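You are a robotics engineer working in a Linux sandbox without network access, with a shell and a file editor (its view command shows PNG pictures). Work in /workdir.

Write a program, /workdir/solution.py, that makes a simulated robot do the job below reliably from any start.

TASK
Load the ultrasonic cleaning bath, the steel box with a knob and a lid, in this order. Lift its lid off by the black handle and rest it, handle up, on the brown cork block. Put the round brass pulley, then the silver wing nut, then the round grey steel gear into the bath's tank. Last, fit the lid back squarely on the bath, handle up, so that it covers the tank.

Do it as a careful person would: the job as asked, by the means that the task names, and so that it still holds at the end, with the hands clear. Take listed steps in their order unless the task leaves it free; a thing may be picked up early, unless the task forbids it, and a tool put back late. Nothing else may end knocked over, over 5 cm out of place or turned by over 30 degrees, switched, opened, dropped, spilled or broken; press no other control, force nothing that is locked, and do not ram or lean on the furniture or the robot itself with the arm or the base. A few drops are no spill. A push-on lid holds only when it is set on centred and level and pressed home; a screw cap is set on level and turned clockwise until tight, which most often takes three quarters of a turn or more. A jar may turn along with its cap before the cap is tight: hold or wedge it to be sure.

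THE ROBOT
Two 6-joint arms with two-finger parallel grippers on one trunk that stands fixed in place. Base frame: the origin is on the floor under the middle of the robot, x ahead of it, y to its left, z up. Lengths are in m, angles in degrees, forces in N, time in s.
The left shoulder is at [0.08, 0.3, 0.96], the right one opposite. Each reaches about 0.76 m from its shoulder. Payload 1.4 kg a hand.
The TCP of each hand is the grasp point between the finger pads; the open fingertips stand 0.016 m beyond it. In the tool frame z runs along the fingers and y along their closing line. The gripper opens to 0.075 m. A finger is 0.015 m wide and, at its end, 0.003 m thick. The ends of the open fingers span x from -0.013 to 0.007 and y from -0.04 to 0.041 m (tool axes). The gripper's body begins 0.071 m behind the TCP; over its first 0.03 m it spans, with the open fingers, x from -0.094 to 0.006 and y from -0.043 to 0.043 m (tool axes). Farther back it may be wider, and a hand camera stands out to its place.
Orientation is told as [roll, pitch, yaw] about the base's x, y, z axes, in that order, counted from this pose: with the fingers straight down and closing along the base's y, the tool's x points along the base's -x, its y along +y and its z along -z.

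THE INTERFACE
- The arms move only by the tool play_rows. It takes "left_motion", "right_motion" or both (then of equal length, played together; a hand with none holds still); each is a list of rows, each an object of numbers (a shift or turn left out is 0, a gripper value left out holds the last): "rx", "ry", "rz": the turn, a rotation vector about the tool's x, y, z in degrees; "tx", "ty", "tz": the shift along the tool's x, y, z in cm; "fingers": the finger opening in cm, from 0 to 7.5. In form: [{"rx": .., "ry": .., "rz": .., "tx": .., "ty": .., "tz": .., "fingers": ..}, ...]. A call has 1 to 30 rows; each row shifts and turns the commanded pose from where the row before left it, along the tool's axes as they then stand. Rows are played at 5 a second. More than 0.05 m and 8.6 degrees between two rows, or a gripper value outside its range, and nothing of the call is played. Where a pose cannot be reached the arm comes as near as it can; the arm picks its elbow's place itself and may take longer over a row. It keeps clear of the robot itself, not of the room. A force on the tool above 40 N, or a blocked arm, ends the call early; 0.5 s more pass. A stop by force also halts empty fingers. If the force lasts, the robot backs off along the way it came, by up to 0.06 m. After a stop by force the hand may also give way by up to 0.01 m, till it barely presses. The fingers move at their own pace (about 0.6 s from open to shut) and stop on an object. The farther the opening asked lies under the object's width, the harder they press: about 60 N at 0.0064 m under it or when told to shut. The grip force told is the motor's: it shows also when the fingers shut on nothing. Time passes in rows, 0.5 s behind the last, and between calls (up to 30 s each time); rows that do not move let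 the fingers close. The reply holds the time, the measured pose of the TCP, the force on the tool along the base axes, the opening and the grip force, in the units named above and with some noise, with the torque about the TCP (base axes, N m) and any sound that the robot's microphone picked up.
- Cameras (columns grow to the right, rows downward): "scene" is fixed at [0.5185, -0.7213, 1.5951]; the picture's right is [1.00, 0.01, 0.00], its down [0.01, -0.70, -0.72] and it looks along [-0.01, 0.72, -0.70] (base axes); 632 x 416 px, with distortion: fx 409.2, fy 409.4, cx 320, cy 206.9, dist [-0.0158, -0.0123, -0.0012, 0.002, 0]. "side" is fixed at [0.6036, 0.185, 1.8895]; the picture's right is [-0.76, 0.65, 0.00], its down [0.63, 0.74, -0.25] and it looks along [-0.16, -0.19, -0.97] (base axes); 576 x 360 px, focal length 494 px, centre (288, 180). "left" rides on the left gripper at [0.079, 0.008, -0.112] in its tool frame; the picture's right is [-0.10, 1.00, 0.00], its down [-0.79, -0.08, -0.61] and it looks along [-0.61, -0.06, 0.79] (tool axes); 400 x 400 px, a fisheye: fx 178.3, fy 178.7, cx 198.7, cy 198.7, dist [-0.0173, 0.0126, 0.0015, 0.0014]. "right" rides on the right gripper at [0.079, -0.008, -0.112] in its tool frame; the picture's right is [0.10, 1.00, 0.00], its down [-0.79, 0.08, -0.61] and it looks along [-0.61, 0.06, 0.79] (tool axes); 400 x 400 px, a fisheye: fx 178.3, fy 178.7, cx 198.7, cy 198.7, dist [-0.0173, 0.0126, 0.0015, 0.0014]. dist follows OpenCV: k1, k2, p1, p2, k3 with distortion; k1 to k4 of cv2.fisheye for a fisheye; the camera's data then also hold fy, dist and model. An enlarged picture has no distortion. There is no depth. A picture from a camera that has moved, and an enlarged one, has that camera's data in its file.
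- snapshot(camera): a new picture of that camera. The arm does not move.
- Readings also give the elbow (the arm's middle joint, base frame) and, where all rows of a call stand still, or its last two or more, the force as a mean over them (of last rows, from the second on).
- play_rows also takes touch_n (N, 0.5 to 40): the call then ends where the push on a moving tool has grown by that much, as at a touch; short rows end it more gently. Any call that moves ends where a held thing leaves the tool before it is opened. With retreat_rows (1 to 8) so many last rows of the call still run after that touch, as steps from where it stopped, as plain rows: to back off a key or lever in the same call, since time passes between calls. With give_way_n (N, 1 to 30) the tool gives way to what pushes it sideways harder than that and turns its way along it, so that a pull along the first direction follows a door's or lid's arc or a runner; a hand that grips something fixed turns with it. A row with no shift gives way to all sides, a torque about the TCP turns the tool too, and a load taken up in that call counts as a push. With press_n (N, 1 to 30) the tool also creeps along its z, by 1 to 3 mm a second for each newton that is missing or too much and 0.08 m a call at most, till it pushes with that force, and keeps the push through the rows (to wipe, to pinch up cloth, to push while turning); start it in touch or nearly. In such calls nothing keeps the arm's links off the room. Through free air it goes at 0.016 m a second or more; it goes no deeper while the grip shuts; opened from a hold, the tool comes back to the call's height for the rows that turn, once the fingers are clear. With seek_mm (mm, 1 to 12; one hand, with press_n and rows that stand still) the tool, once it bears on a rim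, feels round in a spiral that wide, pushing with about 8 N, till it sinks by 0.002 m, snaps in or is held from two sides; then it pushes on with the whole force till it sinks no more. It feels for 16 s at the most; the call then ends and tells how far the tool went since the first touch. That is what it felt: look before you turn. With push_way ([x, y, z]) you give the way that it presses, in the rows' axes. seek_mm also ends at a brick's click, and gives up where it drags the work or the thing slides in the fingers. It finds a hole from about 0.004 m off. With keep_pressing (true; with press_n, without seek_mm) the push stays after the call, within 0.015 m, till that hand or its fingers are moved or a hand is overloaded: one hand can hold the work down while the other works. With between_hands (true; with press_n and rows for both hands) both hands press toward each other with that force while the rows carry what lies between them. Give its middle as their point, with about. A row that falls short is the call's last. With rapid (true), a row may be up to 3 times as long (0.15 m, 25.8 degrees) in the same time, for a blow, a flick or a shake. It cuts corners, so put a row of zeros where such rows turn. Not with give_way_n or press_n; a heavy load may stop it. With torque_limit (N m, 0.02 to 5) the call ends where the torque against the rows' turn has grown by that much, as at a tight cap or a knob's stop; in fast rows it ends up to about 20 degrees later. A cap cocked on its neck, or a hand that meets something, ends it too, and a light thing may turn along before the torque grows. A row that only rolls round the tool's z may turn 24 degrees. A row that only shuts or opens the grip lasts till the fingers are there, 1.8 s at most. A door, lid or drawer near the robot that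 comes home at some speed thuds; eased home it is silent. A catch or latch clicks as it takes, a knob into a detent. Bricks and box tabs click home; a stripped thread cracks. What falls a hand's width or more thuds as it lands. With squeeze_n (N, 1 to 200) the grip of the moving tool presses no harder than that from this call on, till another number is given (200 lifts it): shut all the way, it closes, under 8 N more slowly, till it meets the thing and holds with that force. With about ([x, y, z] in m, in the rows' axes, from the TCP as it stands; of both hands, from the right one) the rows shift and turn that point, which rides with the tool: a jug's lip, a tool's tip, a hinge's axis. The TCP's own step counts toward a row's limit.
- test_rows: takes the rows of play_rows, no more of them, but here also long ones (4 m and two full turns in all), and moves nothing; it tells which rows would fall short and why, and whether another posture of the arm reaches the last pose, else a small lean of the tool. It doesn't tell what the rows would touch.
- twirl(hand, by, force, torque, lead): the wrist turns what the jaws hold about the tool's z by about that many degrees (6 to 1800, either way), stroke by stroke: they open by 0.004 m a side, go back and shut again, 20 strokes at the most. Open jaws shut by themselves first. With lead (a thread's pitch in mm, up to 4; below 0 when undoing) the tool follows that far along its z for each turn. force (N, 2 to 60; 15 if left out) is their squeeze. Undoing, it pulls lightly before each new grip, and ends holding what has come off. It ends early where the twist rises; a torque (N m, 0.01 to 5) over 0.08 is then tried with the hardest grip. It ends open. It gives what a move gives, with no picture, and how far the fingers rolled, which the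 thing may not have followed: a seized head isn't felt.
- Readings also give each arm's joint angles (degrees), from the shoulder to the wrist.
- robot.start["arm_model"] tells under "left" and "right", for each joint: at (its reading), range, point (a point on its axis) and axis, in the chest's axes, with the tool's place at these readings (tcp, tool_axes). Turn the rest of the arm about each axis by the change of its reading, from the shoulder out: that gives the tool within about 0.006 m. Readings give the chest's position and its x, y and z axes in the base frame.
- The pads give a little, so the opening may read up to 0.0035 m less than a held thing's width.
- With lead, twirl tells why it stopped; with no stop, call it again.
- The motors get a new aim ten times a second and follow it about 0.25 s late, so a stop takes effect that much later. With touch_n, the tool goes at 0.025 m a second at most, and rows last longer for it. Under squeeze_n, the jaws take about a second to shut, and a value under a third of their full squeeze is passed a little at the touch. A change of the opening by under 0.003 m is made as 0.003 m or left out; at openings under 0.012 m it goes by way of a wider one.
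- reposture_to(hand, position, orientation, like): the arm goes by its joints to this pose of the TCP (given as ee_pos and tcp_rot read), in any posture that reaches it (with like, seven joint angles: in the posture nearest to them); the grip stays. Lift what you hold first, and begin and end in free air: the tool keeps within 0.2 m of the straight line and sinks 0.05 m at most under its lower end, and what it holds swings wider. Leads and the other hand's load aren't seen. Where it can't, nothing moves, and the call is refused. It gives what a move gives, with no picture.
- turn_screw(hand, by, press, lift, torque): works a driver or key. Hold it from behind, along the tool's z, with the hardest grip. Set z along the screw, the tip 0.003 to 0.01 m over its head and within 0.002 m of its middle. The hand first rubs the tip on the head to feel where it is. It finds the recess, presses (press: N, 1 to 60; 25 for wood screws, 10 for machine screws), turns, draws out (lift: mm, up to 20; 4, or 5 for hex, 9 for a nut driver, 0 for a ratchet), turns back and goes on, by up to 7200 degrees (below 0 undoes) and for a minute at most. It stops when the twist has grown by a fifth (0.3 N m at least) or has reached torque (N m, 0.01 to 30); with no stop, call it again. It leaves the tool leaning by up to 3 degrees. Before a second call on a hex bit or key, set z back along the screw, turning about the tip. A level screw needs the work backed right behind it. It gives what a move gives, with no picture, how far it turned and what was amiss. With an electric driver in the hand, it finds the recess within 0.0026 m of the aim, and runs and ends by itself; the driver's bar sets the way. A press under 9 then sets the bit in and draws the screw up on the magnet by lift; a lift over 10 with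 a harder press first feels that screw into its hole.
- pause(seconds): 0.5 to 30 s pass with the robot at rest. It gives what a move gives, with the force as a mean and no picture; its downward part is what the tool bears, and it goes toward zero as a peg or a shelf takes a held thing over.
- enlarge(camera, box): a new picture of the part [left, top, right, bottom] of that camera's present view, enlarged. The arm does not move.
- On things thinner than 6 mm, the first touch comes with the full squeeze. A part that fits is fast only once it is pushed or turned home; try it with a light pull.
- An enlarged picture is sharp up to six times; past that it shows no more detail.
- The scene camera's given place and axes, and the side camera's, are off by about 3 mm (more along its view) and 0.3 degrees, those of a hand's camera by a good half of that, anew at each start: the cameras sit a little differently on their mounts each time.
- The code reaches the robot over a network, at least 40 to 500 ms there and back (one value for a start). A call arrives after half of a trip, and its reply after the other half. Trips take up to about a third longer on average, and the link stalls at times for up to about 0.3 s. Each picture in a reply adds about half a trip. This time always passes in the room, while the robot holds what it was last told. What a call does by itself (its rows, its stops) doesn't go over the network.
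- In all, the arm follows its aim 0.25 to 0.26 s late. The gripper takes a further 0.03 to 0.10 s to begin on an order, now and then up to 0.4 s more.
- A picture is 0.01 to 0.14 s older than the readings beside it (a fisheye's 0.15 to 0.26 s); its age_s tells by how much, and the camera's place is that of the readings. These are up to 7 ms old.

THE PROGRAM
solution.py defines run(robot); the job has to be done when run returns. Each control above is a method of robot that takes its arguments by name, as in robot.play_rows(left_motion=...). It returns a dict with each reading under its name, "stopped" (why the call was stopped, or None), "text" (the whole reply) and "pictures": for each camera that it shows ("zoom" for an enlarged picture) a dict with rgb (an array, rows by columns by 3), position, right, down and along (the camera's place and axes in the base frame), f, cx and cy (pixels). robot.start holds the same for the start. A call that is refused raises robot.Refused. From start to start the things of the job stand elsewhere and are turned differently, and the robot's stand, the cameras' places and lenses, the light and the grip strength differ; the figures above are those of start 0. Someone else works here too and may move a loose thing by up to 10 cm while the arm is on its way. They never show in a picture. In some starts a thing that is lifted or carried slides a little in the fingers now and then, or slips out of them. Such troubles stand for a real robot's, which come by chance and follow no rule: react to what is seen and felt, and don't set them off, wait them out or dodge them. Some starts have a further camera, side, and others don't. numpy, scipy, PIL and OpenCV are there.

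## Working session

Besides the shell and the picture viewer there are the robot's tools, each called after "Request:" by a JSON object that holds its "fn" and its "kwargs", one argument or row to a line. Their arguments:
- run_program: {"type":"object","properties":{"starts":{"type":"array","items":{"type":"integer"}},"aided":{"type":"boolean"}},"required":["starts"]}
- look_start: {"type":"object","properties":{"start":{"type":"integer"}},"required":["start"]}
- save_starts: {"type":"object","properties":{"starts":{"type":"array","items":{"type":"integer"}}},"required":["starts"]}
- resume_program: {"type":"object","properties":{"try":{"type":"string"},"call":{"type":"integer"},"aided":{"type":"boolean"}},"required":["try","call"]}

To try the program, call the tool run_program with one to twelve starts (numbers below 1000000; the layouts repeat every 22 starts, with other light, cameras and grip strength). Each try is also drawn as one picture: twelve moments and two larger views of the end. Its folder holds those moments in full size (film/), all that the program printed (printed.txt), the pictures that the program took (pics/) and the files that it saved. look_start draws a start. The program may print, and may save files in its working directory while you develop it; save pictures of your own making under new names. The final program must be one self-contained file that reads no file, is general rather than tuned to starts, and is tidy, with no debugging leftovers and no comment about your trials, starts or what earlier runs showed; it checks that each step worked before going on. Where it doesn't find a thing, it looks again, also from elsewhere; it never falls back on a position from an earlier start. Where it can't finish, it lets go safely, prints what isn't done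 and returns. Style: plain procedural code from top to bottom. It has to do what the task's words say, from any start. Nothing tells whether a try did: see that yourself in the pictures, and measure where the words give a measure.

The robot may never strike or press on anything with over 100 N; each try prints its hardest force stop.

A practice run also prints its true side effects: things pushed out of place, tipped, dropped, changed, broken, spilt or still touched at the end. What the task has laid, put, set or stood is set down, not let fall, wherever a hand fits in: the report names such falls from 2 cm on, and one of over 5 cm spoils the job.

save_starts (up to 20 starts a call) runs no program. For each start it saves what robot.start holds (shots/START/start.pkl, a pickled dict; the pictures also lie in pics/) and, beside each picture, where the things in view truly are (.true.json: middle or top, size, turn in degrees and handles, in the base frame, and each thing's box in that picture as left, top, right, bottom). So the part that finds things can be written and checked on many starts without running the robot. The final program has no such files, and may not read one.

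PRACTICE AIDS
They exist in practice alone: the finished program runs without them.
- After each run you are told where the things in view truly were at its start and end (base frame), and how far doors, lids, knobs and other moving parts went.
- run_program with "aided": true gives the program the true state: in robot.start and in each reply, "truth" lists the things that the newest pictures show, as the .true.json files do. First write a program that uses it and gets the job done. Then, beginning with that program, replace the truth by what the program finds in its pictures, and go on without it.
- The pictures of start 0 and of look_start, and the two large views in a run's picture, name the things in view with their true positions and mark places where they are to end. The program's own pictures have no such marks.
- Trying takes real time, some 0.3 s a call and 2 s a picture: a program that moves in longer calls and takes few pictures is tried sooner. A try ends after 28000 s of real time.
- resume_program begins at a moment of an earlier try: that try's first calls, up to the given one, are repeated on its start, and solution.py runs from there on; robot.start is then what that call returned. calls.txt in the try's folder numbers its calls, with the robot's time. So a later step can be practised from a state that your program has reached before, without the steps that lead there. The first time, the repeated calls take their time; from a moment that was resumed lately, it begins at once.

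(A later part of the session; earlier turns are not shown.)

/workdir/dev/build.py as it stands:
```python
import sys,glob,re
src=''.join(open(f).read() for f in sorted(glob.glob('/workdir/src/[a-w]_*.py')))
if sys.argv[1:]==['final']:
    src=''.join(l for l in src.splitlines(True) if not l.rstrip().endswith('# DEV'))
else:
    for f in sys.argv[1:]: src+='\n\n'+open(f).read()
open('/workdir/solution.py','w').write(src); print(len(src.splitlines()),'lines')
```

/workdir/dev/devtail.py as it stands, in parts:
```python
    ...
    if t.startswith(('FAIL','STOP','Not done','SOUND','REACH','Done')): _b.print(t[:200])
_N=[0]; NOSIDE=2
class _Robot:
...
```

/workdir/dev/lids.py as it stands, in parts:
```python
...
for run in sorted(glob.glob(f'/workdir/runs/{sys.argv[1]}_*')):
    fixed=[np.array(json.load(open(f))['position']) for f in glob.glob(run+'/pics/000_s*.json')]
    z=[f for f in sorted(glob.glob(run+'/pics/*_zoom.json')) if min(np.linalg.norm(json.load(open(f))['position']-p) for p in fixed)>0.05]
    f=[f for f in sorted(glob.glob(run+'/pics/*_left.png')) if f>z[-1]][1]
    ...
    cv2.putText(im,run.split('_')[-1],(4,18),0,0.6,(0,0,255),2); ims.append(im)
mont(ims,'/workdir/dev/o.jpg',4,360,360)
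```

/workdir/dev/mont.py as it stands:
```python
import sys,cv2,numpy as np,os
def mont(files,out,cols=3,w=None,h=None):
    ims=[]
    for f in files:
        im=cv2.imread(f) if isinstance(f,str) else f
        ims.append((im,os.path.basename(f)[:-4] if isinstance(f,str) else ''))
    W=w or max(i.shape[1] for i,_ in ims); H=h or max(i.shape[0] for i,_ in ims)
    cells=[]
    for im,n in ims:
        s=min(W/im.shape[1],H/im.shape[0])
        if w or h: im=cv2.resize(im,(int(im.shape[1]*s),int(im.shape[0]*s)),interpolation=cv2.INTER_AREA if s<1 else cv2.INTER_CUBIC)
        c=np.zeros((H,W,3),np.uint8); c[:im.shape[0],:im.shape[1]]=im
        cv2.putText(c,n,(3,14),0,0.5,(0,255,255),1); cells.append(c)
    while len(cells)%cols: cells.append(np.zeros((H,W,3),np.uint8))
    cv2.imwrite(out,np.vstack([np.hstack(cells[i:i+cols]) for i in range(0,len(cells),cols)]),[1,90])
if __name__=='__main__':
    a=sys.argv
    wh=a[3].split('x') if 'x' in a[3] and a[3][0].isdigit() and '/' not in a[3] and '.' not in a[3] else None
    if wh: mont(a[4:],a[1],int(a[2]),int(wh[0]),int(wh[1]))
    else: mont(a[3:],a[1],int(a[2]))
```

View /workdir/dev/tanks22.jpg

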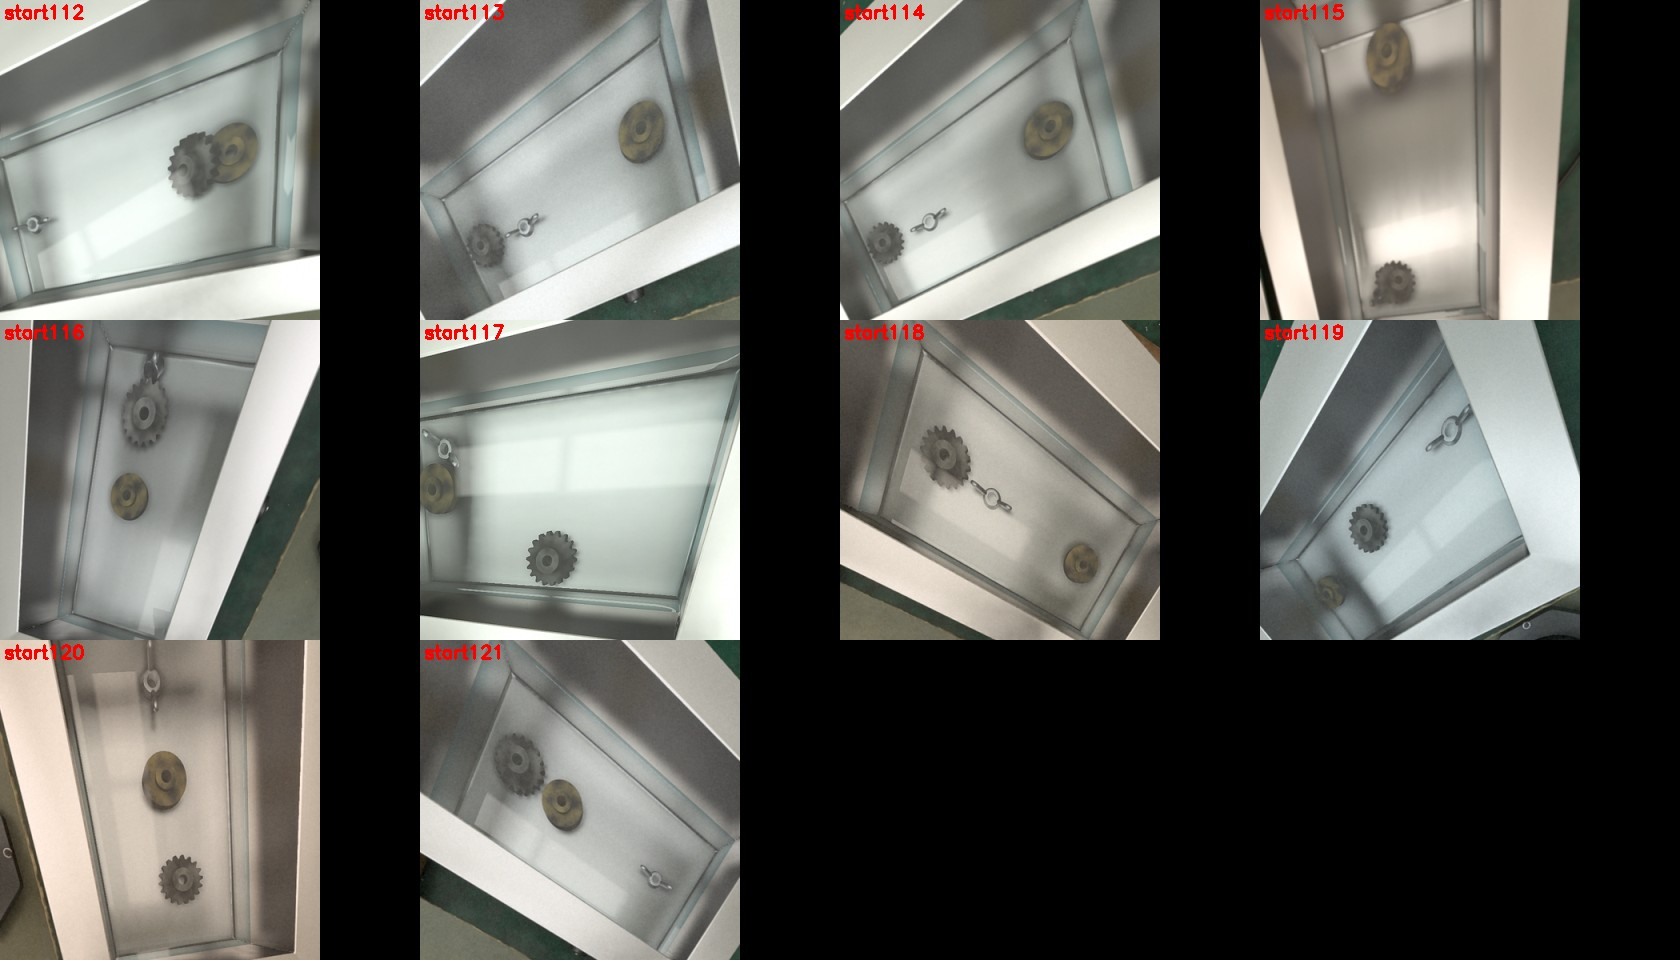

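View /workdir/dev/lids22.jpg

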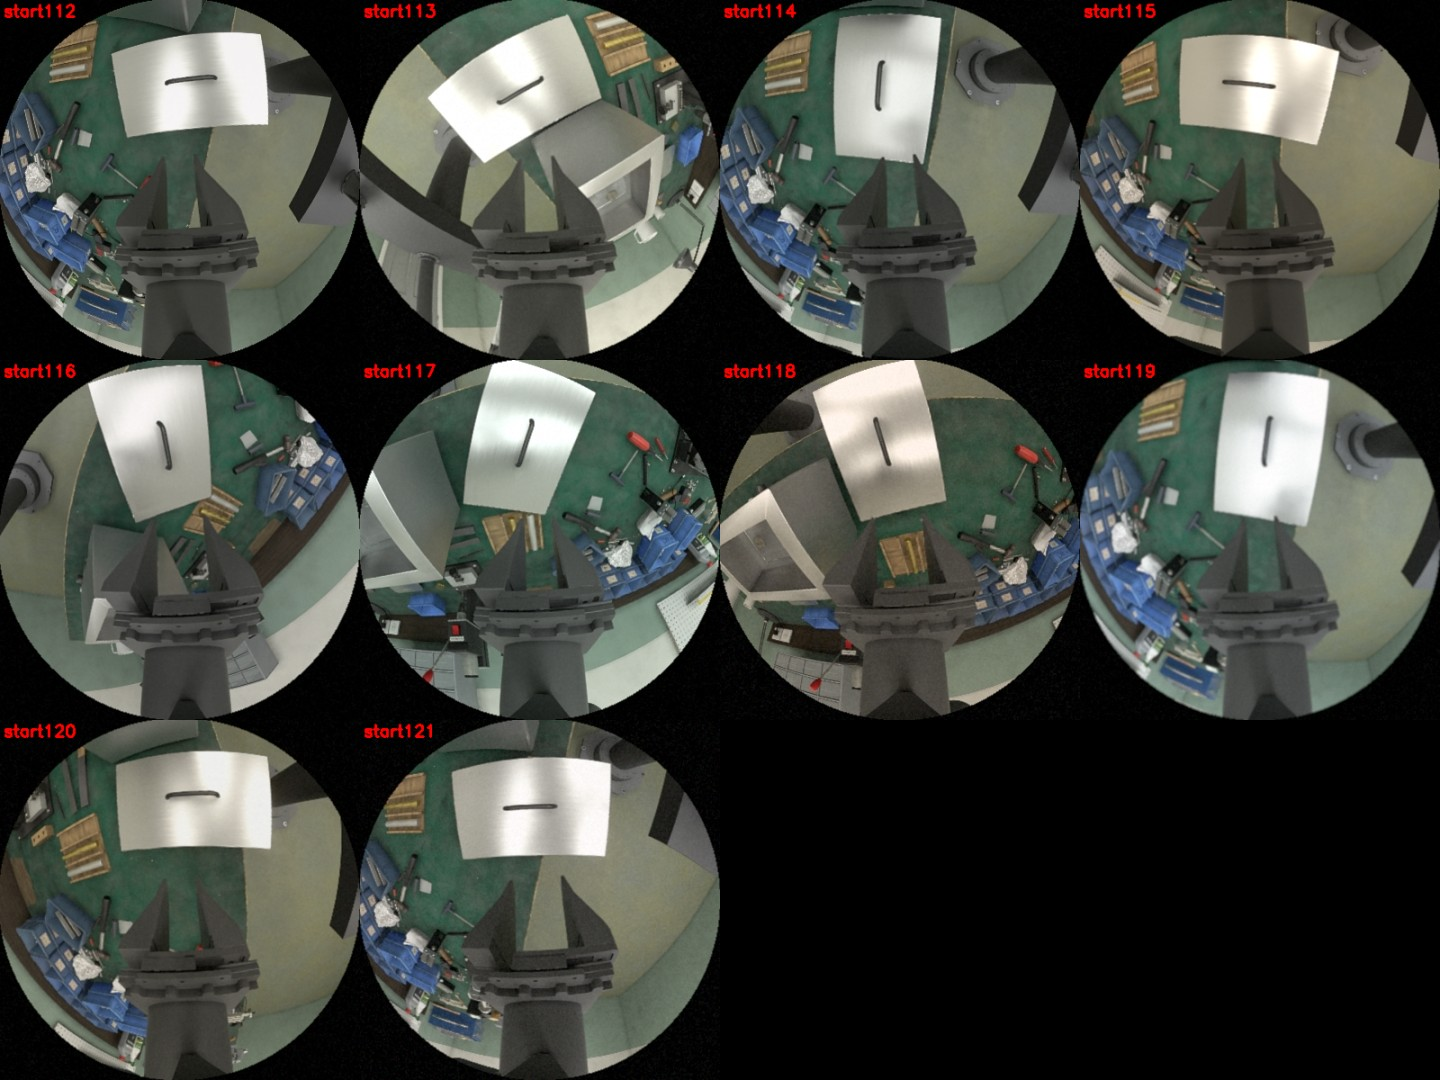

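```bash
cd /workdir && grep -n -B3 -A8 reposture runs/022_start113/calls.txt; for s in 022_start113 021_start102 021_start101 022_start120 022_start115; do echo $s; ls runs/$s/pics/*.png | xargs -n1 basename | sed 's/.png//' | tr '\n' ' '; echo; done
cat > /tmp/v.py <<'EOF'
import sys,glob,json,cv2,numpy as np
sys.path.insert(0,'/workdir/dev')
from mont import mont
def load(f,tag):
    im=cv2.imread(f); im=(255*(im/255.)**0.75).astype(np.uint8)
    s=min(400/im.shape[1],400/im.shape[0]); im=cv2.resize(im,None,fx=s,fy=s,interpolation=cv2.INTER_AREA)
    cv2.putText(im,tag+' '+f.split('/')[-1][:-4],(4,18),0,0.6,(0,0,255),2); return im
run='/workdir/runs/022_start115'
fixed=[np.array(json.load(open(f))['position']) for f in glob.glob(run+'/pics/000_s*.json')]
z=[f for f in sorted(glob.glob(run+'/pics/*_zoom.json')) if min(np.linalg.norm(json.load(open(f))['position']-p) for p in fixed)>0.05]
ims=[load(f.replace('.json','.png'),'115') for f in z[-5:-3]+z[-1:]]
im=cv2.imread(z[-1].replace('.json','.png')); h,w=im.shape[:2]
im=cv2.resize(im[int(h*0.74):,int(w*0.38):int(w*0.75)],(400,400),interpolation=cv2.INTER_CUBIC); ims.append(cv2.normalize(im,None,0,255,cv2.NORM_MINMAX))
ims+=[load(f,'113') for f in sorted(glob.glob('/workdir/runs/022_start113/pics/*_left.png'))[9:]]
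mont(ims,'/workdir/dev/o.jpg',4,400,400)
EOF
python3 /tmp/v.py
```

```text
232-232 514.4 s play_rows
233-233 515.4 s play_rows
234-234 518.2 s play_rows
235:235 519.0 s reposture_to
236-236 520.0 s play_rows
237-237 521.9 s play_rows
238-238 523.5 s play_rows
239-239 525.5 s play_rows
240-240 530.1 s play_rows
241-241 530.3 s enlarge
242-242 535.1 s play_rows
243-243 535.1 s snapshot
022_start113
000_left 000_right 000_scene 000_side 001_scene 002_side 006_zoom 010_left 013_left 015_left 018_left 020_left 023_left 025_left 028_left 029_zoom 030_zoom 033_left 039_left 074_left 078_zoom 079_zoom 081_zoom 085_right 087_right 090_right 092_right 094_right 097_right 099_right 101_right 106_zoom 109_right 110_zoom 114_zoom 128_zoom 129_right 152_zoom 156_zoom 158_right 159_zoom 165_zoom 185_zoom 186_right 209_zoom 211_zoom 213_right 214_zoom 219_zoom 233_zoom 234_right 257_zoom 260_zoom 264_left 268_left 282_zoom 284_left 287_left 321_zoom 326_left 343_zoom 
021_start102
000_left 000_right 000_scene 000_side 001_scene 002_side 006_zoom 010_left 013_left 015_left 018_left 021_left 023_left 026_left 028_left 030_zoom 031_zoom 034_left 041_left 070_left 074_zoom 075_zoom 077_zoom 081_right 083_right 086_right 090_right 092_right 094_right 097_right 099_right 102_zoom 104_right 105_zoom 109_zoom 128_zoom 129_right 152_zoom 157_zoom 160_right 161_zoom 165_zoom 186_zoom 187_right 210_zoom 215_zoom 218_right 219_zoom 223_zoom 241_zoom 242_right 268_zoom 271_zoom 273_left 278_left 281_zoom 283_left 287_left 311_zoom 316_left 334_zoom 
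021_start101
000_left 000_right 000_scene 000_side 001_scene 002_side 006_zoom 010_left 013_left 015_left 019_left 022_left 024_left 027_left 029_left 030_zoom 032_zoom 035_left 040_left 072_left 076_zoom 077_zoom 079_zoom 083_right 085_right 088_right 090_right 093_right 095_right 098_right 100_right 104_zoom 106_right 107_zoom 111_zoom 133_zoom 134_right 156_zoom 160_zoom 162_right 163_zoom 167_zoom 180_zoom 181_right 206_zoom 209_zoom 211_right 212_zoom 217_zoom 230_zoom 231_right 249_zoom 253_zoom 256_left 259_left 291_zoom 295_left 314_zoom 319_left 337_zoom 
022_start120
000_left 000_right 000_scene 000_side 001_scene 002_side 006_zoom 010_left 013_left 015_left 018_left 021_left 023_left 026_left 029_left 030_zoom 031_zoom 034_left 041_left 081_left 085_zoom 086_zoom 088_zoom 092_right 094_right 096_right 099_right 101_right 104_right 106_right 108_right 113_zoom 115_right 116_zoom 120_zoom 138_zoom 139_right 158_zoom 160_zoom 162_right 163_zoom 166_zoom 169_right 171_right 173_zoom 175_right 178_right 181_right 184_right 190_left 192_zoom 196_right 199_right 201_right 203_zoom 207_zoom 225_zoom 226_right 245_zoom 247_zoom 250_right 251_zoom 257_zoom 276_zoom 277_right 299_zoom 301_zoom 303_left 308_left 335_zoom 341_left 358_zoom 
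022_start115
000_left 000_right 000_scene 000_side 001_scene 002_side 006_zoom 010_left 013_left 015_left 018_left 021_left 023_left 026_left 029_left 030_zoom 031_zoom 034_left 038_left 066_left 069_zoom 070_zoom 072_zoom 076_right 078_right 081_right 083_right 086_right 088_right 091_right 093_right 100_zoom 103_right 104_zoom 108_zoom 127_zoom 128_right 152_zoom 155_zoom 158_right 159_zoom 162_zoom 178_zoom 179_right 200_zoom 205_zoom 208_right 209_zoom 213_zoom 229_zoom 230_right 253_zoom 257_zoom 259_left 262_left 283_zoom 287_left 302_zoom 
```

View /workdir/dev/o.jpg

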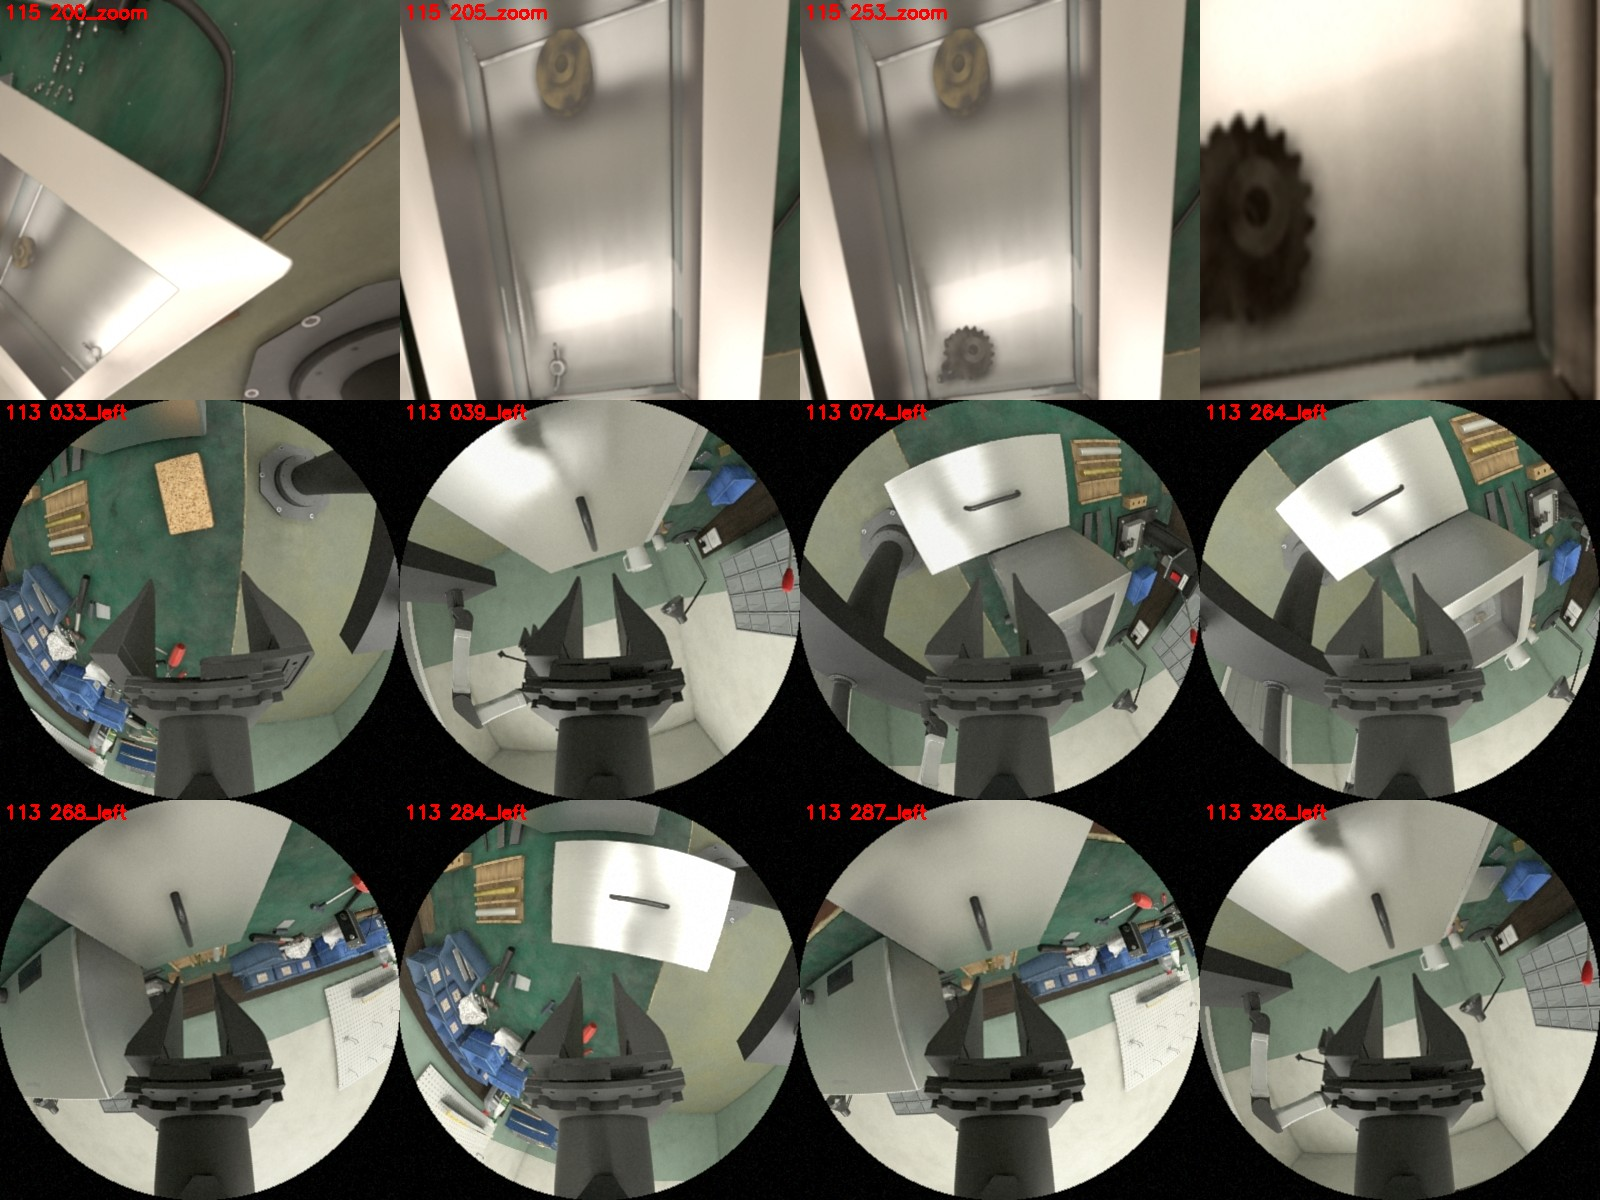

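```bash
cd /workdir && cat > /tmp/v.py <<'EOF'
import sys,glob,json,cv2,numpy as np
sys.path.insert(0,'/workdir/dev')
from mont import mont
def load(f,tag):
    im=cv2.imread(f); im=(255*(im/255.)**0.75).astype(np.uint8)
    s=min(400/im.shape[1],400/im.shape[0]); im=cv2.resize(im,None,fx=s,fy=s,interpolation=cv2.INTER_AREA)
    cv2.putText(im,tag+' '+f.split('/')[-1][:-4],(4,18),0,0.6,(0,0,255),2); return im
ims=[load(f,'120') for f in sorted(glob.glob('/workdir/runs/022_start120/pics/*.png')) if 162<=int(f.split('/')[-1][:3])<=207]
mont(ims,'/workdir/dev/o.jpg',5,360,360)
ims=[load(f,'102') for f in sorted(glob.glob('/workdir/runs/021_start102/pics/*_left.png')) if 273<=int(f.split('/')[-1][:3])<=290]
mont(ims,'/workdir/dev/o2.jpg',4,400,400)
EOF
python3 /tmp/v.py
```

```text
(no output)
```

View /workdir/dev/o.jpg

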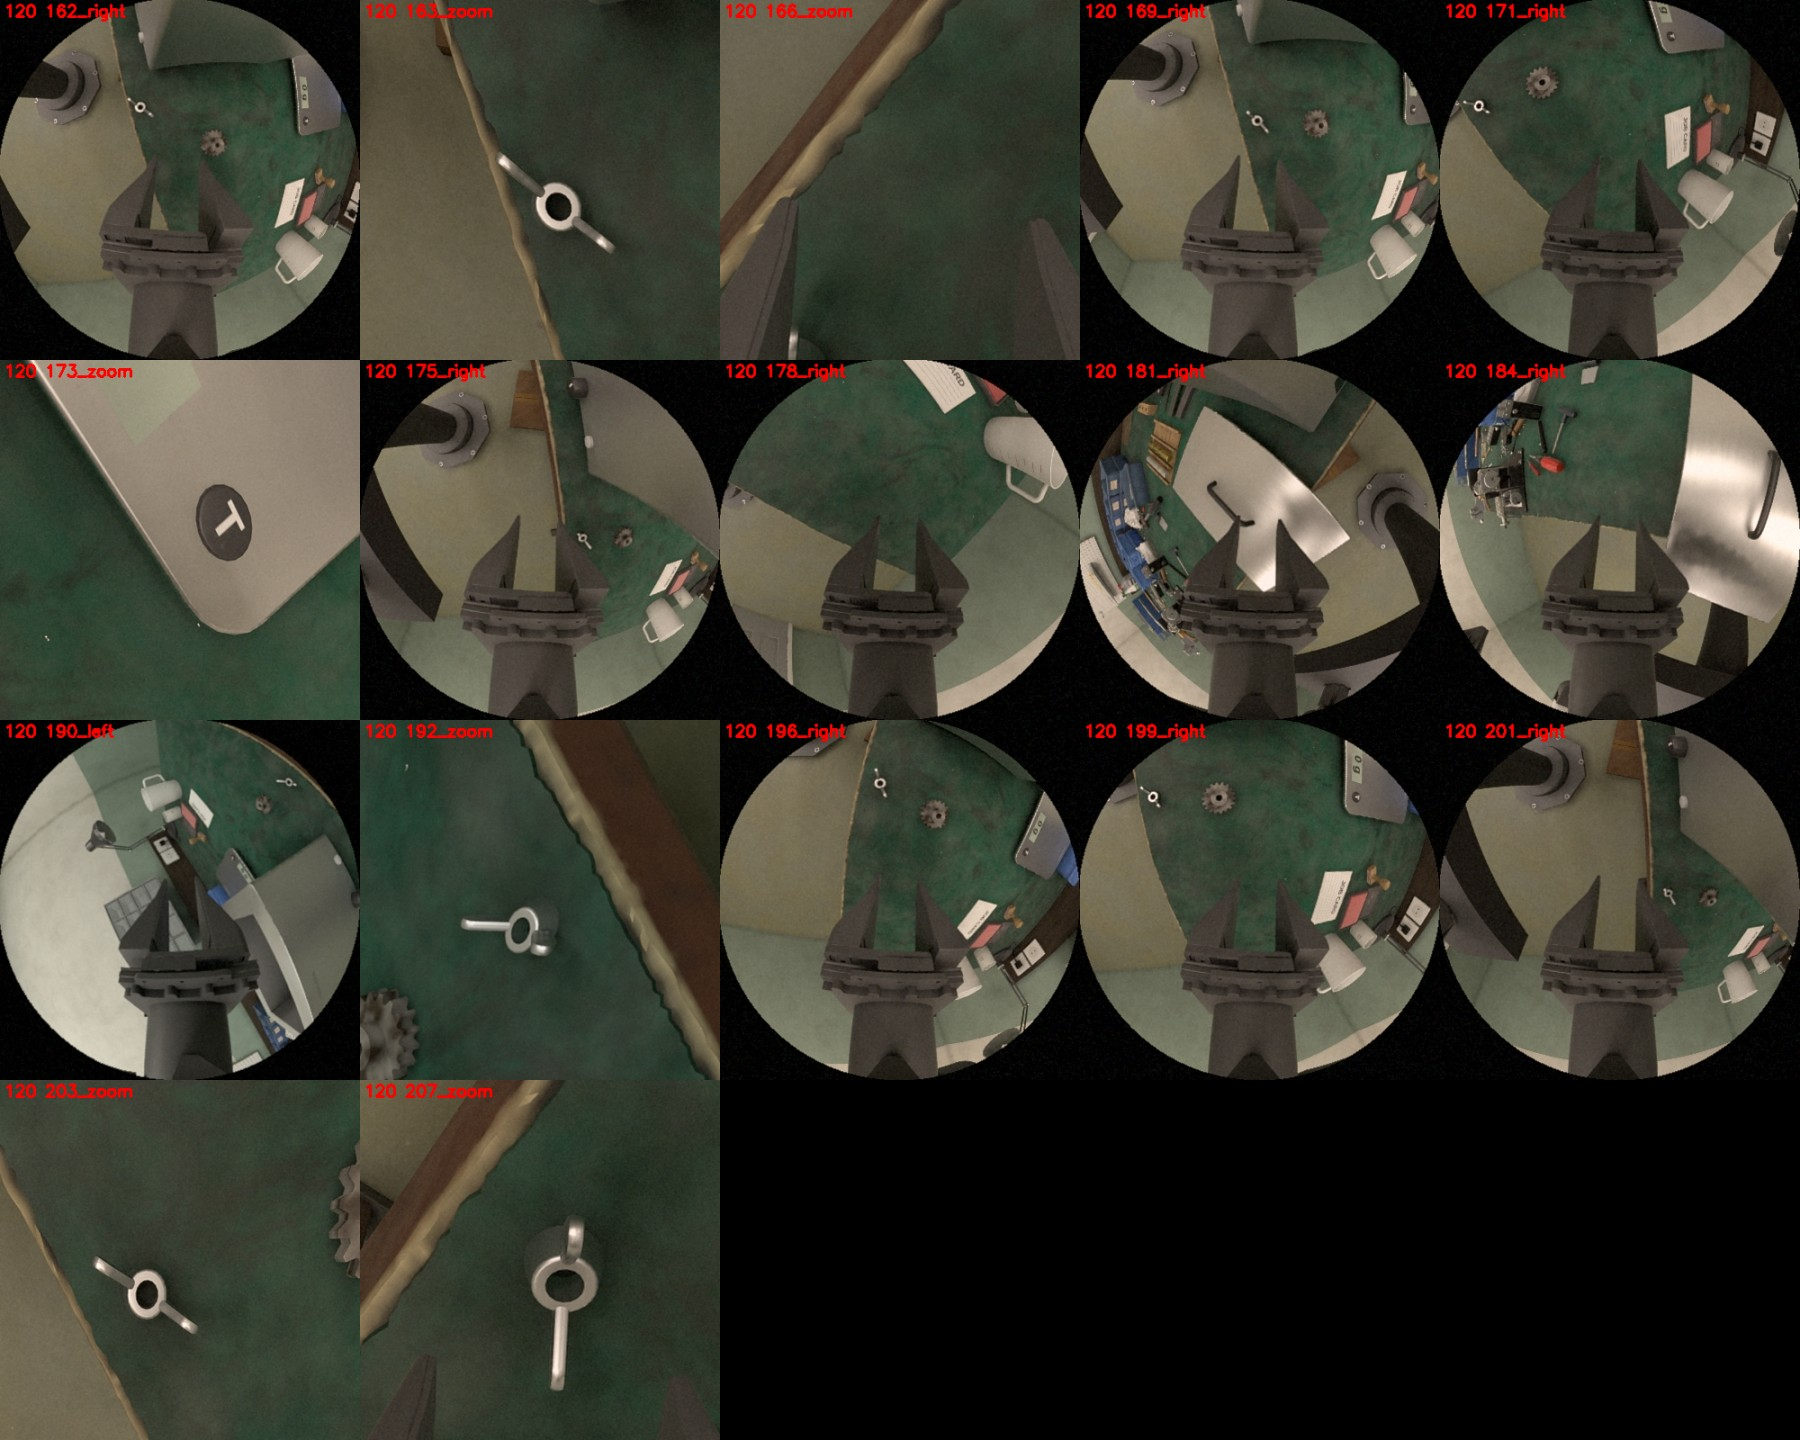

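View /workdir/dev/o2.jpg

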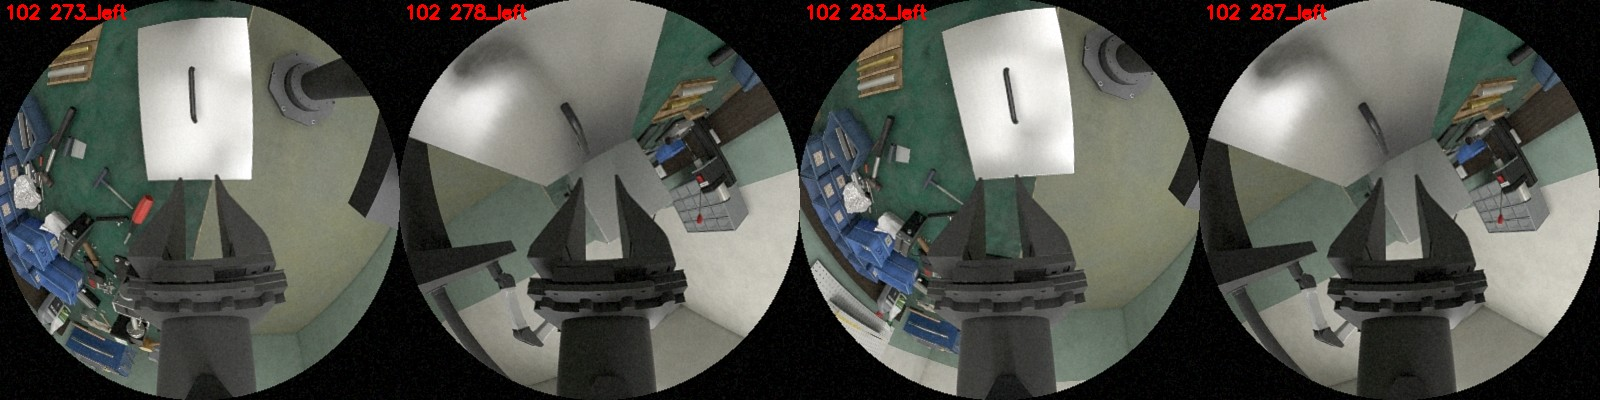

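```bash
cd /workdir && cp solution.py dev/final_v1.py && rm -rf src_bak5 && cp -r src src_bak5 && sed 's/NOSIDE=2/NOSIDE=0/' dev/devtail.py > dev/devtail_side.py && python3 dev/build.py dev/devtail_side.py
```

```text
1459 lines
```

Request:
{"fn": "run_program", "kwargs": {
  "starts": [120,102,113],
  "aided": true
}}

```text
start 120: the program ran to its end; ended at 735 s after 293 calls; force stops 0; side effects: none; picture: runs/023_start120/film.png
truly, at the start (base frame, m): bath lid middle [0.518, -0.143, 0.976], turned -90.0 degrees; sanding block middle [0.477, 0.118, 0.795], turned 99.0 degrees; brass pulley middle [0.578, -0.484, 0.79], turned 177.0 degrees; wing nut middle [0.421, -0.32, 0.79], turned 129.0 degrees; steel gear middle [0.507, -0.39, 0.789], turned -70.0 degrees; ultrasonic bath middle [0.53, -0.143, 0.87], turned -90.0 degrees; ultrasonic bath power button middle [0.439, -0.237, 0.806], slid to -0.0 (shut 0.0, open 0.002); ultrasonic bath timer knob middle [0.433, -0.177, 0.812], turned to 0.0 degrees (shut 0.0, open 270.0); large screwdriver middle [0.544, 0.493, 0.792], turned -112.0 degrees; t-handle key middle [0.595, 0.435, 0.784], turned -35.0 degrees; small screwdriver middle [0.539, 0.556, 0.786], turned -128.0 degrees; black lever middle [0.605, 0.502, 0.787], turned -162.0 degrees; sheet offcut middle [0.696, 0.355, 0.781], turned -90.0 degrees; tailstock handwheel middle [0.526, 0.612, 0.883], turned to -0.0 degrees (shut 0.0, open 360.0); feed handwheel middle [0.462, 0.63, 0.815], turned to 0.0 degrees (shut 0.0, open 360.0); spacer tube middle [0.726, 0.352, 0.787], turned -117.0 degrees
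truly, at the end (base frame, m): bath lid middle [0.519, -0.143, 0.976], turned -90.0 degrees; sanding block middle [0.477, 0.118, 0.795], turned 100.0 degrees; brass pulley middle [0.531, -0.117, 0.85], turned 110.0 degrees; wing nut middle [0.533, -0.065, 0.85], turned 85.0 degrees; steel gear middle [0.539, -0.193, 0.849], turned 5.0 degrees; ultrasonic bath middle [0.53, -0.143, 0.87], turned -90.0 degrees; feed handwheel middle [0.462, 0.63, 0.815], turned to 0.0 degrees (shut 0.0, open 360.0); tailstock handwheel middle [0.526, 0.612, 0.883], turned to -0.0 degrees (shut 0.0, open 360.0); cross slide handwheel middle [0.384, 0.753, 0.827], turned to -0.0 degrees (shut 0.0, open 360.0); cross slide middle [0.472, 0.743, 0.849], slid to -0.0 (shut -0.022, open 0.009); large screwdriver middle [0.544, 0.493, 0.792], turned -112.0 degrees; small screwdriver middle [0.539, 0.556, 0.786], turned -128.0 degrees; lathe carriage middle [0.466, 0.753, 0.825], slid to 0.0 (shut -0.066, open 0.018); paper strip middle [0.44, 0.764, 0.788], its own corners [[0.433, 0.878, 0.788], [0.433, 0.651, 0.788], [0.446, 0.651, 0.788], [0.446, 0.878, 0.788]], 100% lying open; ultrasonic bath power button middle [0.439, -0.237, 0.806], slid to -0.0 (shut 0.0, open 0.002); half-turned bar middle [0.526, 0.777, 0.885], turned 86.0 degrees
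truly, parts that move: ultrasonic bath power button slides from 0 (shut) to 2 (open) mm: -0 at the start, -0 to -0 on the way, -0 at the end; ultrasonic bath timer knob turns from 0 (shut) to 270 (open) degrees: 0 at the start, 0 to 0 on the way, 0 at the end; tailstock handwheel turns from 0 (shut) to 360 (open) degrees: -0 at the start, -0 to -0 on the way, -0 at the end; feed handwheel turns from 0 (shut) to 360 (open) degrees: 0 at the start, 0 to 0 on the way, 0 at the end; cross slide handwheel turns from 0 (shut) to 360 (open) degrees: -0 at the start, -0 to -0 on the way, -0 at the end; cross slide slides from -22 (shut) to 9 (open) mm: -0 at the start, -0 to -0 on the way, -0 at the end; lathe carriage slides from -66 (shut) to 18 (open) mm: 0 at the start, 0 to 0 on the way, 0 at the end; drill lever turns from 0 (shut) to 72 (open) degrees: -0 at the start, -0 to -0 on the way, -0 at the end
Done.

start 102: the program ran to its end; ended at 753 s after 305 calls; force stops 0; side effects: none; picture: runs/023_start102/film.png
truly, at the start (base frame, m): bath lid middle [0.59, 0.01, 0.976], turned -90.0 degrees; sanding block middle [0.509, 0.331, 0.795], turned 47.0 degrees; brass pulley middle [0.69, -0.24, 0.79], turned 154.0 degrees; wing nut middle [0.478, -0.253, 0.79], turned 50.0 degrees; steel gear middle [0.576, -0.299, 0.789], turned -97.0 degrees; ultrasonic bath middle [0.602, 0.01, 0.87], turned -90.0 degrees; ultrasonic bath power button middle [0.512, -0.085, 0.806], slid to -0.0 (shut 0.0, open 0.002); ultrasonic bath timer knob middle [0.506, -0.024, 0.812], turned to 0.0 degrees (shut 0.0, open 270.0); large screwdriver middle [0.594, 0.593, 0.792], turned -112.0 degrees; bath plug middle [0.702, -0.144, 0.8], turned -85.0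 degrees; t-handle key middle [0.645, 0.535, 0.784], turned -35.0 degrees; digital scale tare button middle [0.759, -0.28, 0.799], slid to -0.0 (shut 0.0, open 0.002); bath cord middle [0.696, -0.095, 0.794]; sheet offcut middle [0.746, 0.455, 0.781], turned -90.0 degrees; small screwdriver middle [0.589, 0.656, 0.786], turned -128.0 degrees; aluminium bar middle [0.795, 0.289, 0.791], turned 87.0 degrees
truly, at the end (base frame, m): bath lid middle [0.594, 0.008, 0.976], turned -90.0 degrees; sanding block middle [0.509, 0.331, 0.795], turned 47.0 degrees; brass pulley middle [0.624, 0.094, 0.85], turned -126.0 degrees; steel gear middle [0.643, 0.067, 0.856], turned -25.0 degrees; ultrasonic bath middle [0.602, 0.01, 0.87], turned -90.0 degrees
truly, parts that move: ultrasonic bath power button slides from 0 (shut) to 2 (open) mm: -0 at the start, -0 to -0 on the way, -0 at the end; ultrasonic bath timer knob turns from 0 (shut) to 270 (open) degrees: 0 at the start, 0 to 0 on the way, 0 at the end; digital scale tare button slides from 0 (shut) to 2 (open) mm: -0 at the start, -0 to -0 on the way, -0 at the end; feed handwheel turns from 0 (shut) to 360 (open) degrees: 0 at the start, 0 to 0 on the way, 0 at the end; tailstock handwheel turns from 0 (shut) to 360 (open) degrees: -0 at the start, -0 to -0 on the way, -0 at the end; drill lever turns from 0 (shut) to 72 (open) degrees: -0 at the start, -0 to -0 on the way, -0 at the end; drill switch turns from 0 (shut) to 24 (open) degrees: 0 at the start, 0 to 0 on the way, 0 at the end; table clamp screw turns from 0 (shut) to 360 (open) degrees: 0 at the start, 0 to 0 on the way, 0 at the end
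Done.

start 113: the program ran to its end; ended at 596 s after 281 calls; force stops 0; side effects: none; picture: runs/023_start113/film.png
truly, at the start (base frame, m): bath lid middle [0.54, -0.04, 0.976], turned -90.0 degrees; sanding block middle [0.495, 0.188, 0.795], turned -79.0 degrees; brass pulley middle [0.552, -0.378, 0.79], turned 32.0 degrees; wing nut middle [0.493, -0.28, 0.79], turned -11.0 degrees; steel gear middle [0.484, -0.378, 0.789], turned 103.0 degrees; ultrasonic bath middle [0.552, -0.04, 0.87], turned -90.0 degrees; ultrasonic bath power button middle [0.462, -0.135, 0.806], slid to -0.0 (shut 0.0, open 0.002); ultrasonic bath timer knob middle [0.456, -0.074, 0.812], turned to 0.0 degrees (shut 0.0, open 270.0); large screwdriver middle [0.544, 0.543, 0.792], turned -112.0 degrees; bath plug middle [0.652, -0.194, 0.8], turned -85.0 degrees; t-handle key middle [0.595, 0.485, 0.784], turned -35.0 degrees; bath cord middle [0.646, -0.145, 0.794]; digital scale tare button middle [0.709, -0.33, 0.799], slid to -0.0 (shut 0.0, open 0.002); sheet offcut middle [0.696, 0.405, 0.781], turned -90.0 degrees; small screwdriver middle [0.539, 0.606, 0.786], turned -128.0 degrees; black lever middle [0.605, 0.552, 0.787], turned -162.0 degrees
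truly, at the end (base frame, m): bath lid middle [0.542, -0.041, 0.976], turned -90.0 degrees; sanding block middle [0.495, 0.188, 0.795], turned -79.0 degrees; brass pulley middle [0.562, -0.115, 0.85], turned 129.0 degrees; steel gear middle [0.578, -0.08, 0.849], turned -169.0 degrees; ultrasonic bath middle [0.552, -0.04, 0.87], turned -90.0 degrees; feed handwheel middle [0.462, 0.68, 0.815], turned to 0.0 degrees (shut 0.0, open 360.0); tailstock handwheel middle [0.526, 0.662, 0.883], turned to -0.0 degrees (shut 0.0, open 360.0); large screwdriver middle [0.544, 0.543, 0.792], turned -112.0 degrees; cross slide handwheel middle [0.384, 0.803, 0.827], turned to -0.0 degrees (shut 0.0, open 360.0); small screwdriver middle [0.539, 0.606, 0.786], turned -128.0 degrees; live centre middle [0.526, 0.756, 0.885], turned to 0.0 degrees (shut 0.0, open 360.0); cross slide middle [0.472, 0.793, 0.849], slid to -0.0 (shut -0.022, open 0.009); lathe carriage middle [0.466, 0.803, 0.825], slid to 0.0 (shut -0.066, open 0.018); paper strip middle [0.44, 0.814, 0.788], its own corners [[0.433, 0.928, 0.788], [0.433, 0.701, 0.788], [0.446, 0.701, 0.788], [0.446, 0.928, 0.788]], 100% lying open; black lever middle [0.605, 0.552, 0.787], turned -162.0 degrees
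truly, parts that move: ultrasonic bath power button slides from 0 (shut) to 2 (open) mm: -0 at the start, -0 to -0 on the way, -0 at the end; ultrasonic bath timer knob turns from 0 (shut) to 270 (open) degrees: 0 at the start, 0 to 0 on the way, 0 at the end; digital scale tare button slides from 0 (shut) to 2 (open) mm: -0 at the start, -0 to -0 on the way, -0 at the end; feed handwheel turns from 0 (shut) to 360 (open) degrees: 0 at the start, 0 to 0 on the way, 0 at the end; tailstock handwheel turns from 0 (shut) to 360 (open) degrees: -0 at the start, -0 to -0 on the way, -0 at the end; cross slide handwheel turns from 0 (shut) to 360 (open) degrees: -0 at the start, -0 to -0 on the way, -0 at the end; live centre turns from 0 (shut) to 360 (open) degrees: 0 at the start, 0 to 0 on the way, 0 at the end; cross slide slides from -22 (shut) to 9 (open) mm: -0 at the start, -0 to -0 on the way, -0 at the end
Done.
```

```bash
cd /workdir && sed -n '/\] wing nut/,/\] steel gear/p' runs/023_start120/dev.txt | cut -c1-190 | grep -v -E "down|TRUE tank" | head -40; echo; grep -h "near lid" runs/023_*/dev.txt | cut -c1-150; echo; grep -h "near lid" runs/01[5-9]*/dev.txt runs/02[03]*/dev.txt | awk '{print $NF}' | sort -n | head -12 | tr '\n' ' '
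```

```text
[129 337] wing nut
[129 337]   pick plan left -201.4 [-165.6  -17.2   48.7]
[129 337]   pick plan right 19.0 [168.4   0.1  -9.8]
[132 343]   rim [ 0.2 -0.9  0.  -0.2] 0.42
[133 343]   pick plan left -201.4 [-165.6  -17.2   48.7]
[133 343]   pick plan right 19.1 [168.2   0.   -9.7]
[135 349]   note wing nut [(array([ 415.9, -323.4]), 0.8)]
[135 349]   note steel gear []
[136 349]   close wing nut [(array([ 414.6, -322.6,  788. ,  128.6]), array([40., 13.]), 212, 0.21, 0.63, 0.7)]
[136 349]   pick plan right 20.8 [180.   0.  -9.]
[138 352] MOVED wing nut [0.421, -0.32, 0.79] [0.427, -0.32, 0.79] 129.0 127.0
[139 359] MOVED wing nut [0.427, -0.32, 0.79] [0.504, -0.316, 0.79] 127.0 125.0
[140 362]   near []
[140 362]     TRUE near [89.4  6.6  2. ] yaw -4 tilt 0 z 0.79
[140 362]   pick plan left -204.8 [-168.5  -17.2   48.7]
[140 362]   pick plan right 20.8 [180.   0.  -9.]
[142 366]   note wing nut [(array([ 500.4, -318.4]), 0.9)]
[142 366]   note steel gear [(array([ 499.5, -390.4]), 0.9)]
[144 369]   close wing nut [(array([ 499.1, -314.3,  788. ,  125. ]), array([40., 13.]), 207, 0.2, 0.62, 0.6)]
[144 369]   pick plan right 4.6 [-174.4   16.8    5.7]
[148 378]   near [(array([ 3.5, -3.7]), 246)]
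[148 378]     TRUE near [ 4.9 -1.7  2. ] yaw 0 tilt 0 z 0.79
[148 378]   crossed [ 1.1 -2.4  3.5]
[152 387]   touch True 0.02 [ 1.9  0.4 -5.2] [-6.1, 1.1, 6.0]
[154 389] MOVED wing nut [0.504, -0.316, 0.79] [0.509, -0.315, 0.792] 125.0 129.0
[154 391]   grip 0.0015 53.4 [1.8 1.8 3.5] [-3.5 -0.  14.2]
[157 395]     TRUE lifted [ 2.9  1.  -5.3] yaw -51 tilt 20 z 0.832
[157 395]   tank plan right [13.6 13.6 13.5 13.5] [179.7   0.7  -2.9] [74.3 -0.6  3.6] [66. 35. 31. 17. 13. 12.] 12.0 0.186
[157 395]   route 2 x 500.0 438.0 edge 379 top 1259.0 y [-318. -144.] -346.0 -144.0
[162 412]   in place [0.3 0.1 0.  0.1] 0.33
[172 440]   crept [0.  0.1 0.1] [-2.5, -1.3, -1.5]
[173 440]     TRUE bottom [ 2.5  1.3 -3.8] yaw 87 tilt 13 z 0.851
[183 471]   rim [ 0.2 -0.8  0.   0. ] 0.43
[184 471]   newcomer 390.0 527
[184 471]     TRUE in [ 1.4 -1.7  2. ] yaw 85 tilt 0 z 0.85
[184 471] steel gear

[32 86]   near lid [ -0.3 -12.    0.   -0.6] 0.25 [-0.2 -4. ] 0.44
[255 638]   near lid [-0.5  3.2  0.   2.2] 0.18 [-0.6  3.3] 0.31
[289 717]   near lid [  0.2 -11.1   0.   -0.2] 0.27 [-0.  -3.2] 0.46
[30 70]   near lid [  1.6 -14.3   0.   -0.6] 0.27 [ 1.6 -6.3] 0.48
[225 491]   near lid [4.5 1.3 0.  0.5] 0.29 [-3.5  1. ] 0.4
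[260 559]   near lid [ 1.6 -9.4  0.  -0.6] 0.26 [ 1.7 -1.4] 0.46
[30 80]   near lid [ 0.2 -9.3  0.  -0.7] 0.25 [ 0.5 -1.3] 0.45
[241 615]   near lid [-4.   1.2  0.   1. ] 0.22 [-3.5  1.3] 0.35
[273 691]   near lid [ 1.4 -9.2  0.   0.7] 0.24 [ 1.1 -2.2] 0.44

0.17 0.2 0.21 0.21 0.21 0.23 0.26 0.26 0.27 0.29 0.29 0.31 
```

```bash
cd /workdir && cat dev/t_mask.py | head -40; cat runs/022_start120/pics/169_right.json; echo; cat dev/common.py | head -30; ls dev
```

```text
exec(open('/workdir/dev/lib.py').read())
def masks(picture,middle,reach):
    grid = ground(np.r_[middle, 0], reach, reach)
    pixels = project(picture, grid)
    blur = max(0.5, 0.0004 * picture['f'] / np.linalg.norm(picture['position'] - middle))
    stark, warm, green = (sample(shade(picture, tint, size), pixels) for tint, size in ((NOT_GREEN, blur), (X - Z, blur), (Y - X, 3 * blur)))
    mat = cv2.morphologyEx(np.uint8(green > np.clip(np.nanpercentile(green, 90) / 2, 0.08, 0.16)), cv2.MORPH_OPEN, np.ones((9, 9)))
    bench = cv2.fillConvexPoly(np.zeros_like(mat), cv2.convexHull(cv2.findNonZero(mat)), 1)
    mask = bench * (stark > np.median(stark[mat > 0]) + 0.65)
    m2 = cv2.morphologyEx(mask, cv2.MORPH_CLOSE, cv2.getStructuringElement(cv2.MORPH_ELLIPSE, (5, 5)))
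    rgb=np.nan_to_num(sample(picture['rgb'].astype(np.float32),pixels))[:,:,::-1].astype(np.uint8)
    g=lambda a: np.dstack([a]*3).astype(np.uint8)
    return [rgb,g(np.clip(np.nan_to_num(green)*300+100,0,255)),np.dstack([bench*100,mat*100,m2*255]).astype(np.uint8),g(np.clip((np.nan_to_num(stark)-np.median(stark[mat>0]))*100+50,0,255))]
if __name__=='__main__':
    ims=[]
    for a in sys.argv[1:]:
        r,c,n=a.split(',')
        p=[p for p in pics(r) if p['call']==int(c)][0]
        name=[k for k in PARTS if n in k][0]
        m=p['things'][name][:3] if name in p['things'] else np.r_[p['truth'][name]['centre'][:2],0.788]
        ims+=[cv2.resize(i,(380,380),interpolation=cv2.INTER_NEAREST) for i in masks(p,m,0.05)]
        print([((f['pose'][:2]-m[:2])*1000,f['size']*1000,f['area']) for f in patches(p,m,0.05)])
    mont(ims,'/workdir/dev/o.jpg',4,380,380)
{"position": [0.4119, -0.3386, 0.9816], "right": [0.9744, -0.1806, 0.1337], "down": [-0.2235, -0.8385, 0.4971], "along": [0.0223, -0.5142, -0.8574], "f": 178.3, "cx": 198.7, "cy": 198.7, "fy": 178.7, "dist": [-0.0173, 0.0126, 0.0015, 0.0014], "model": "fisheye", "age_s": 0.245}
import json,pickle,glob,os,numpy as np,cv2
def truth(s):
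    T={}
    for f in sorted(glob.glob(f'/workdir/shots/{s}/pics/*.true.json')):
        for t in json.load(open(f))['things']:
            T.setdefault(t['name'],t)
    return T
def start(s): return pickle.load(open(f'/workdir/shots/{s}/start.pkl','rb'))
ba.py
base0.py
build.py
common.py
devtail.py
devtail_side.py
ed.py
err.py
err2.py
err3.py
feas.py
final_v1.py
gt.py
gt_007_start1.pkl
gt_007_start1b.pkl
gt_007_start3.pkl
gt_007_start3b.pkl
gt_007_start4.pkl
gt_007_start4b.pkl
lib.py
lids.py
lids22.jpg
lint.py
log.sh
m_scene0.jpg
m_scene1.jpg
m_side0.jpg
m_side1.jpg
mont.py
o.jpg
o2.jpg
o_007_start1.jpg
o_007_start3.jpg
o_007_start4.jpg
pnp.py
probe0.py
probe1.py
probe2.py
probe3.py
probe4.py
sum.sh
t_cal.py
t_col.py
t_fill.py
t_gain.py
t_lid.py
t_mask.py
t_nearlid.py
t_patch.py
t_plan.py
t_settle.py
t_tank.py
tanks.py
tanks22.jpg
```

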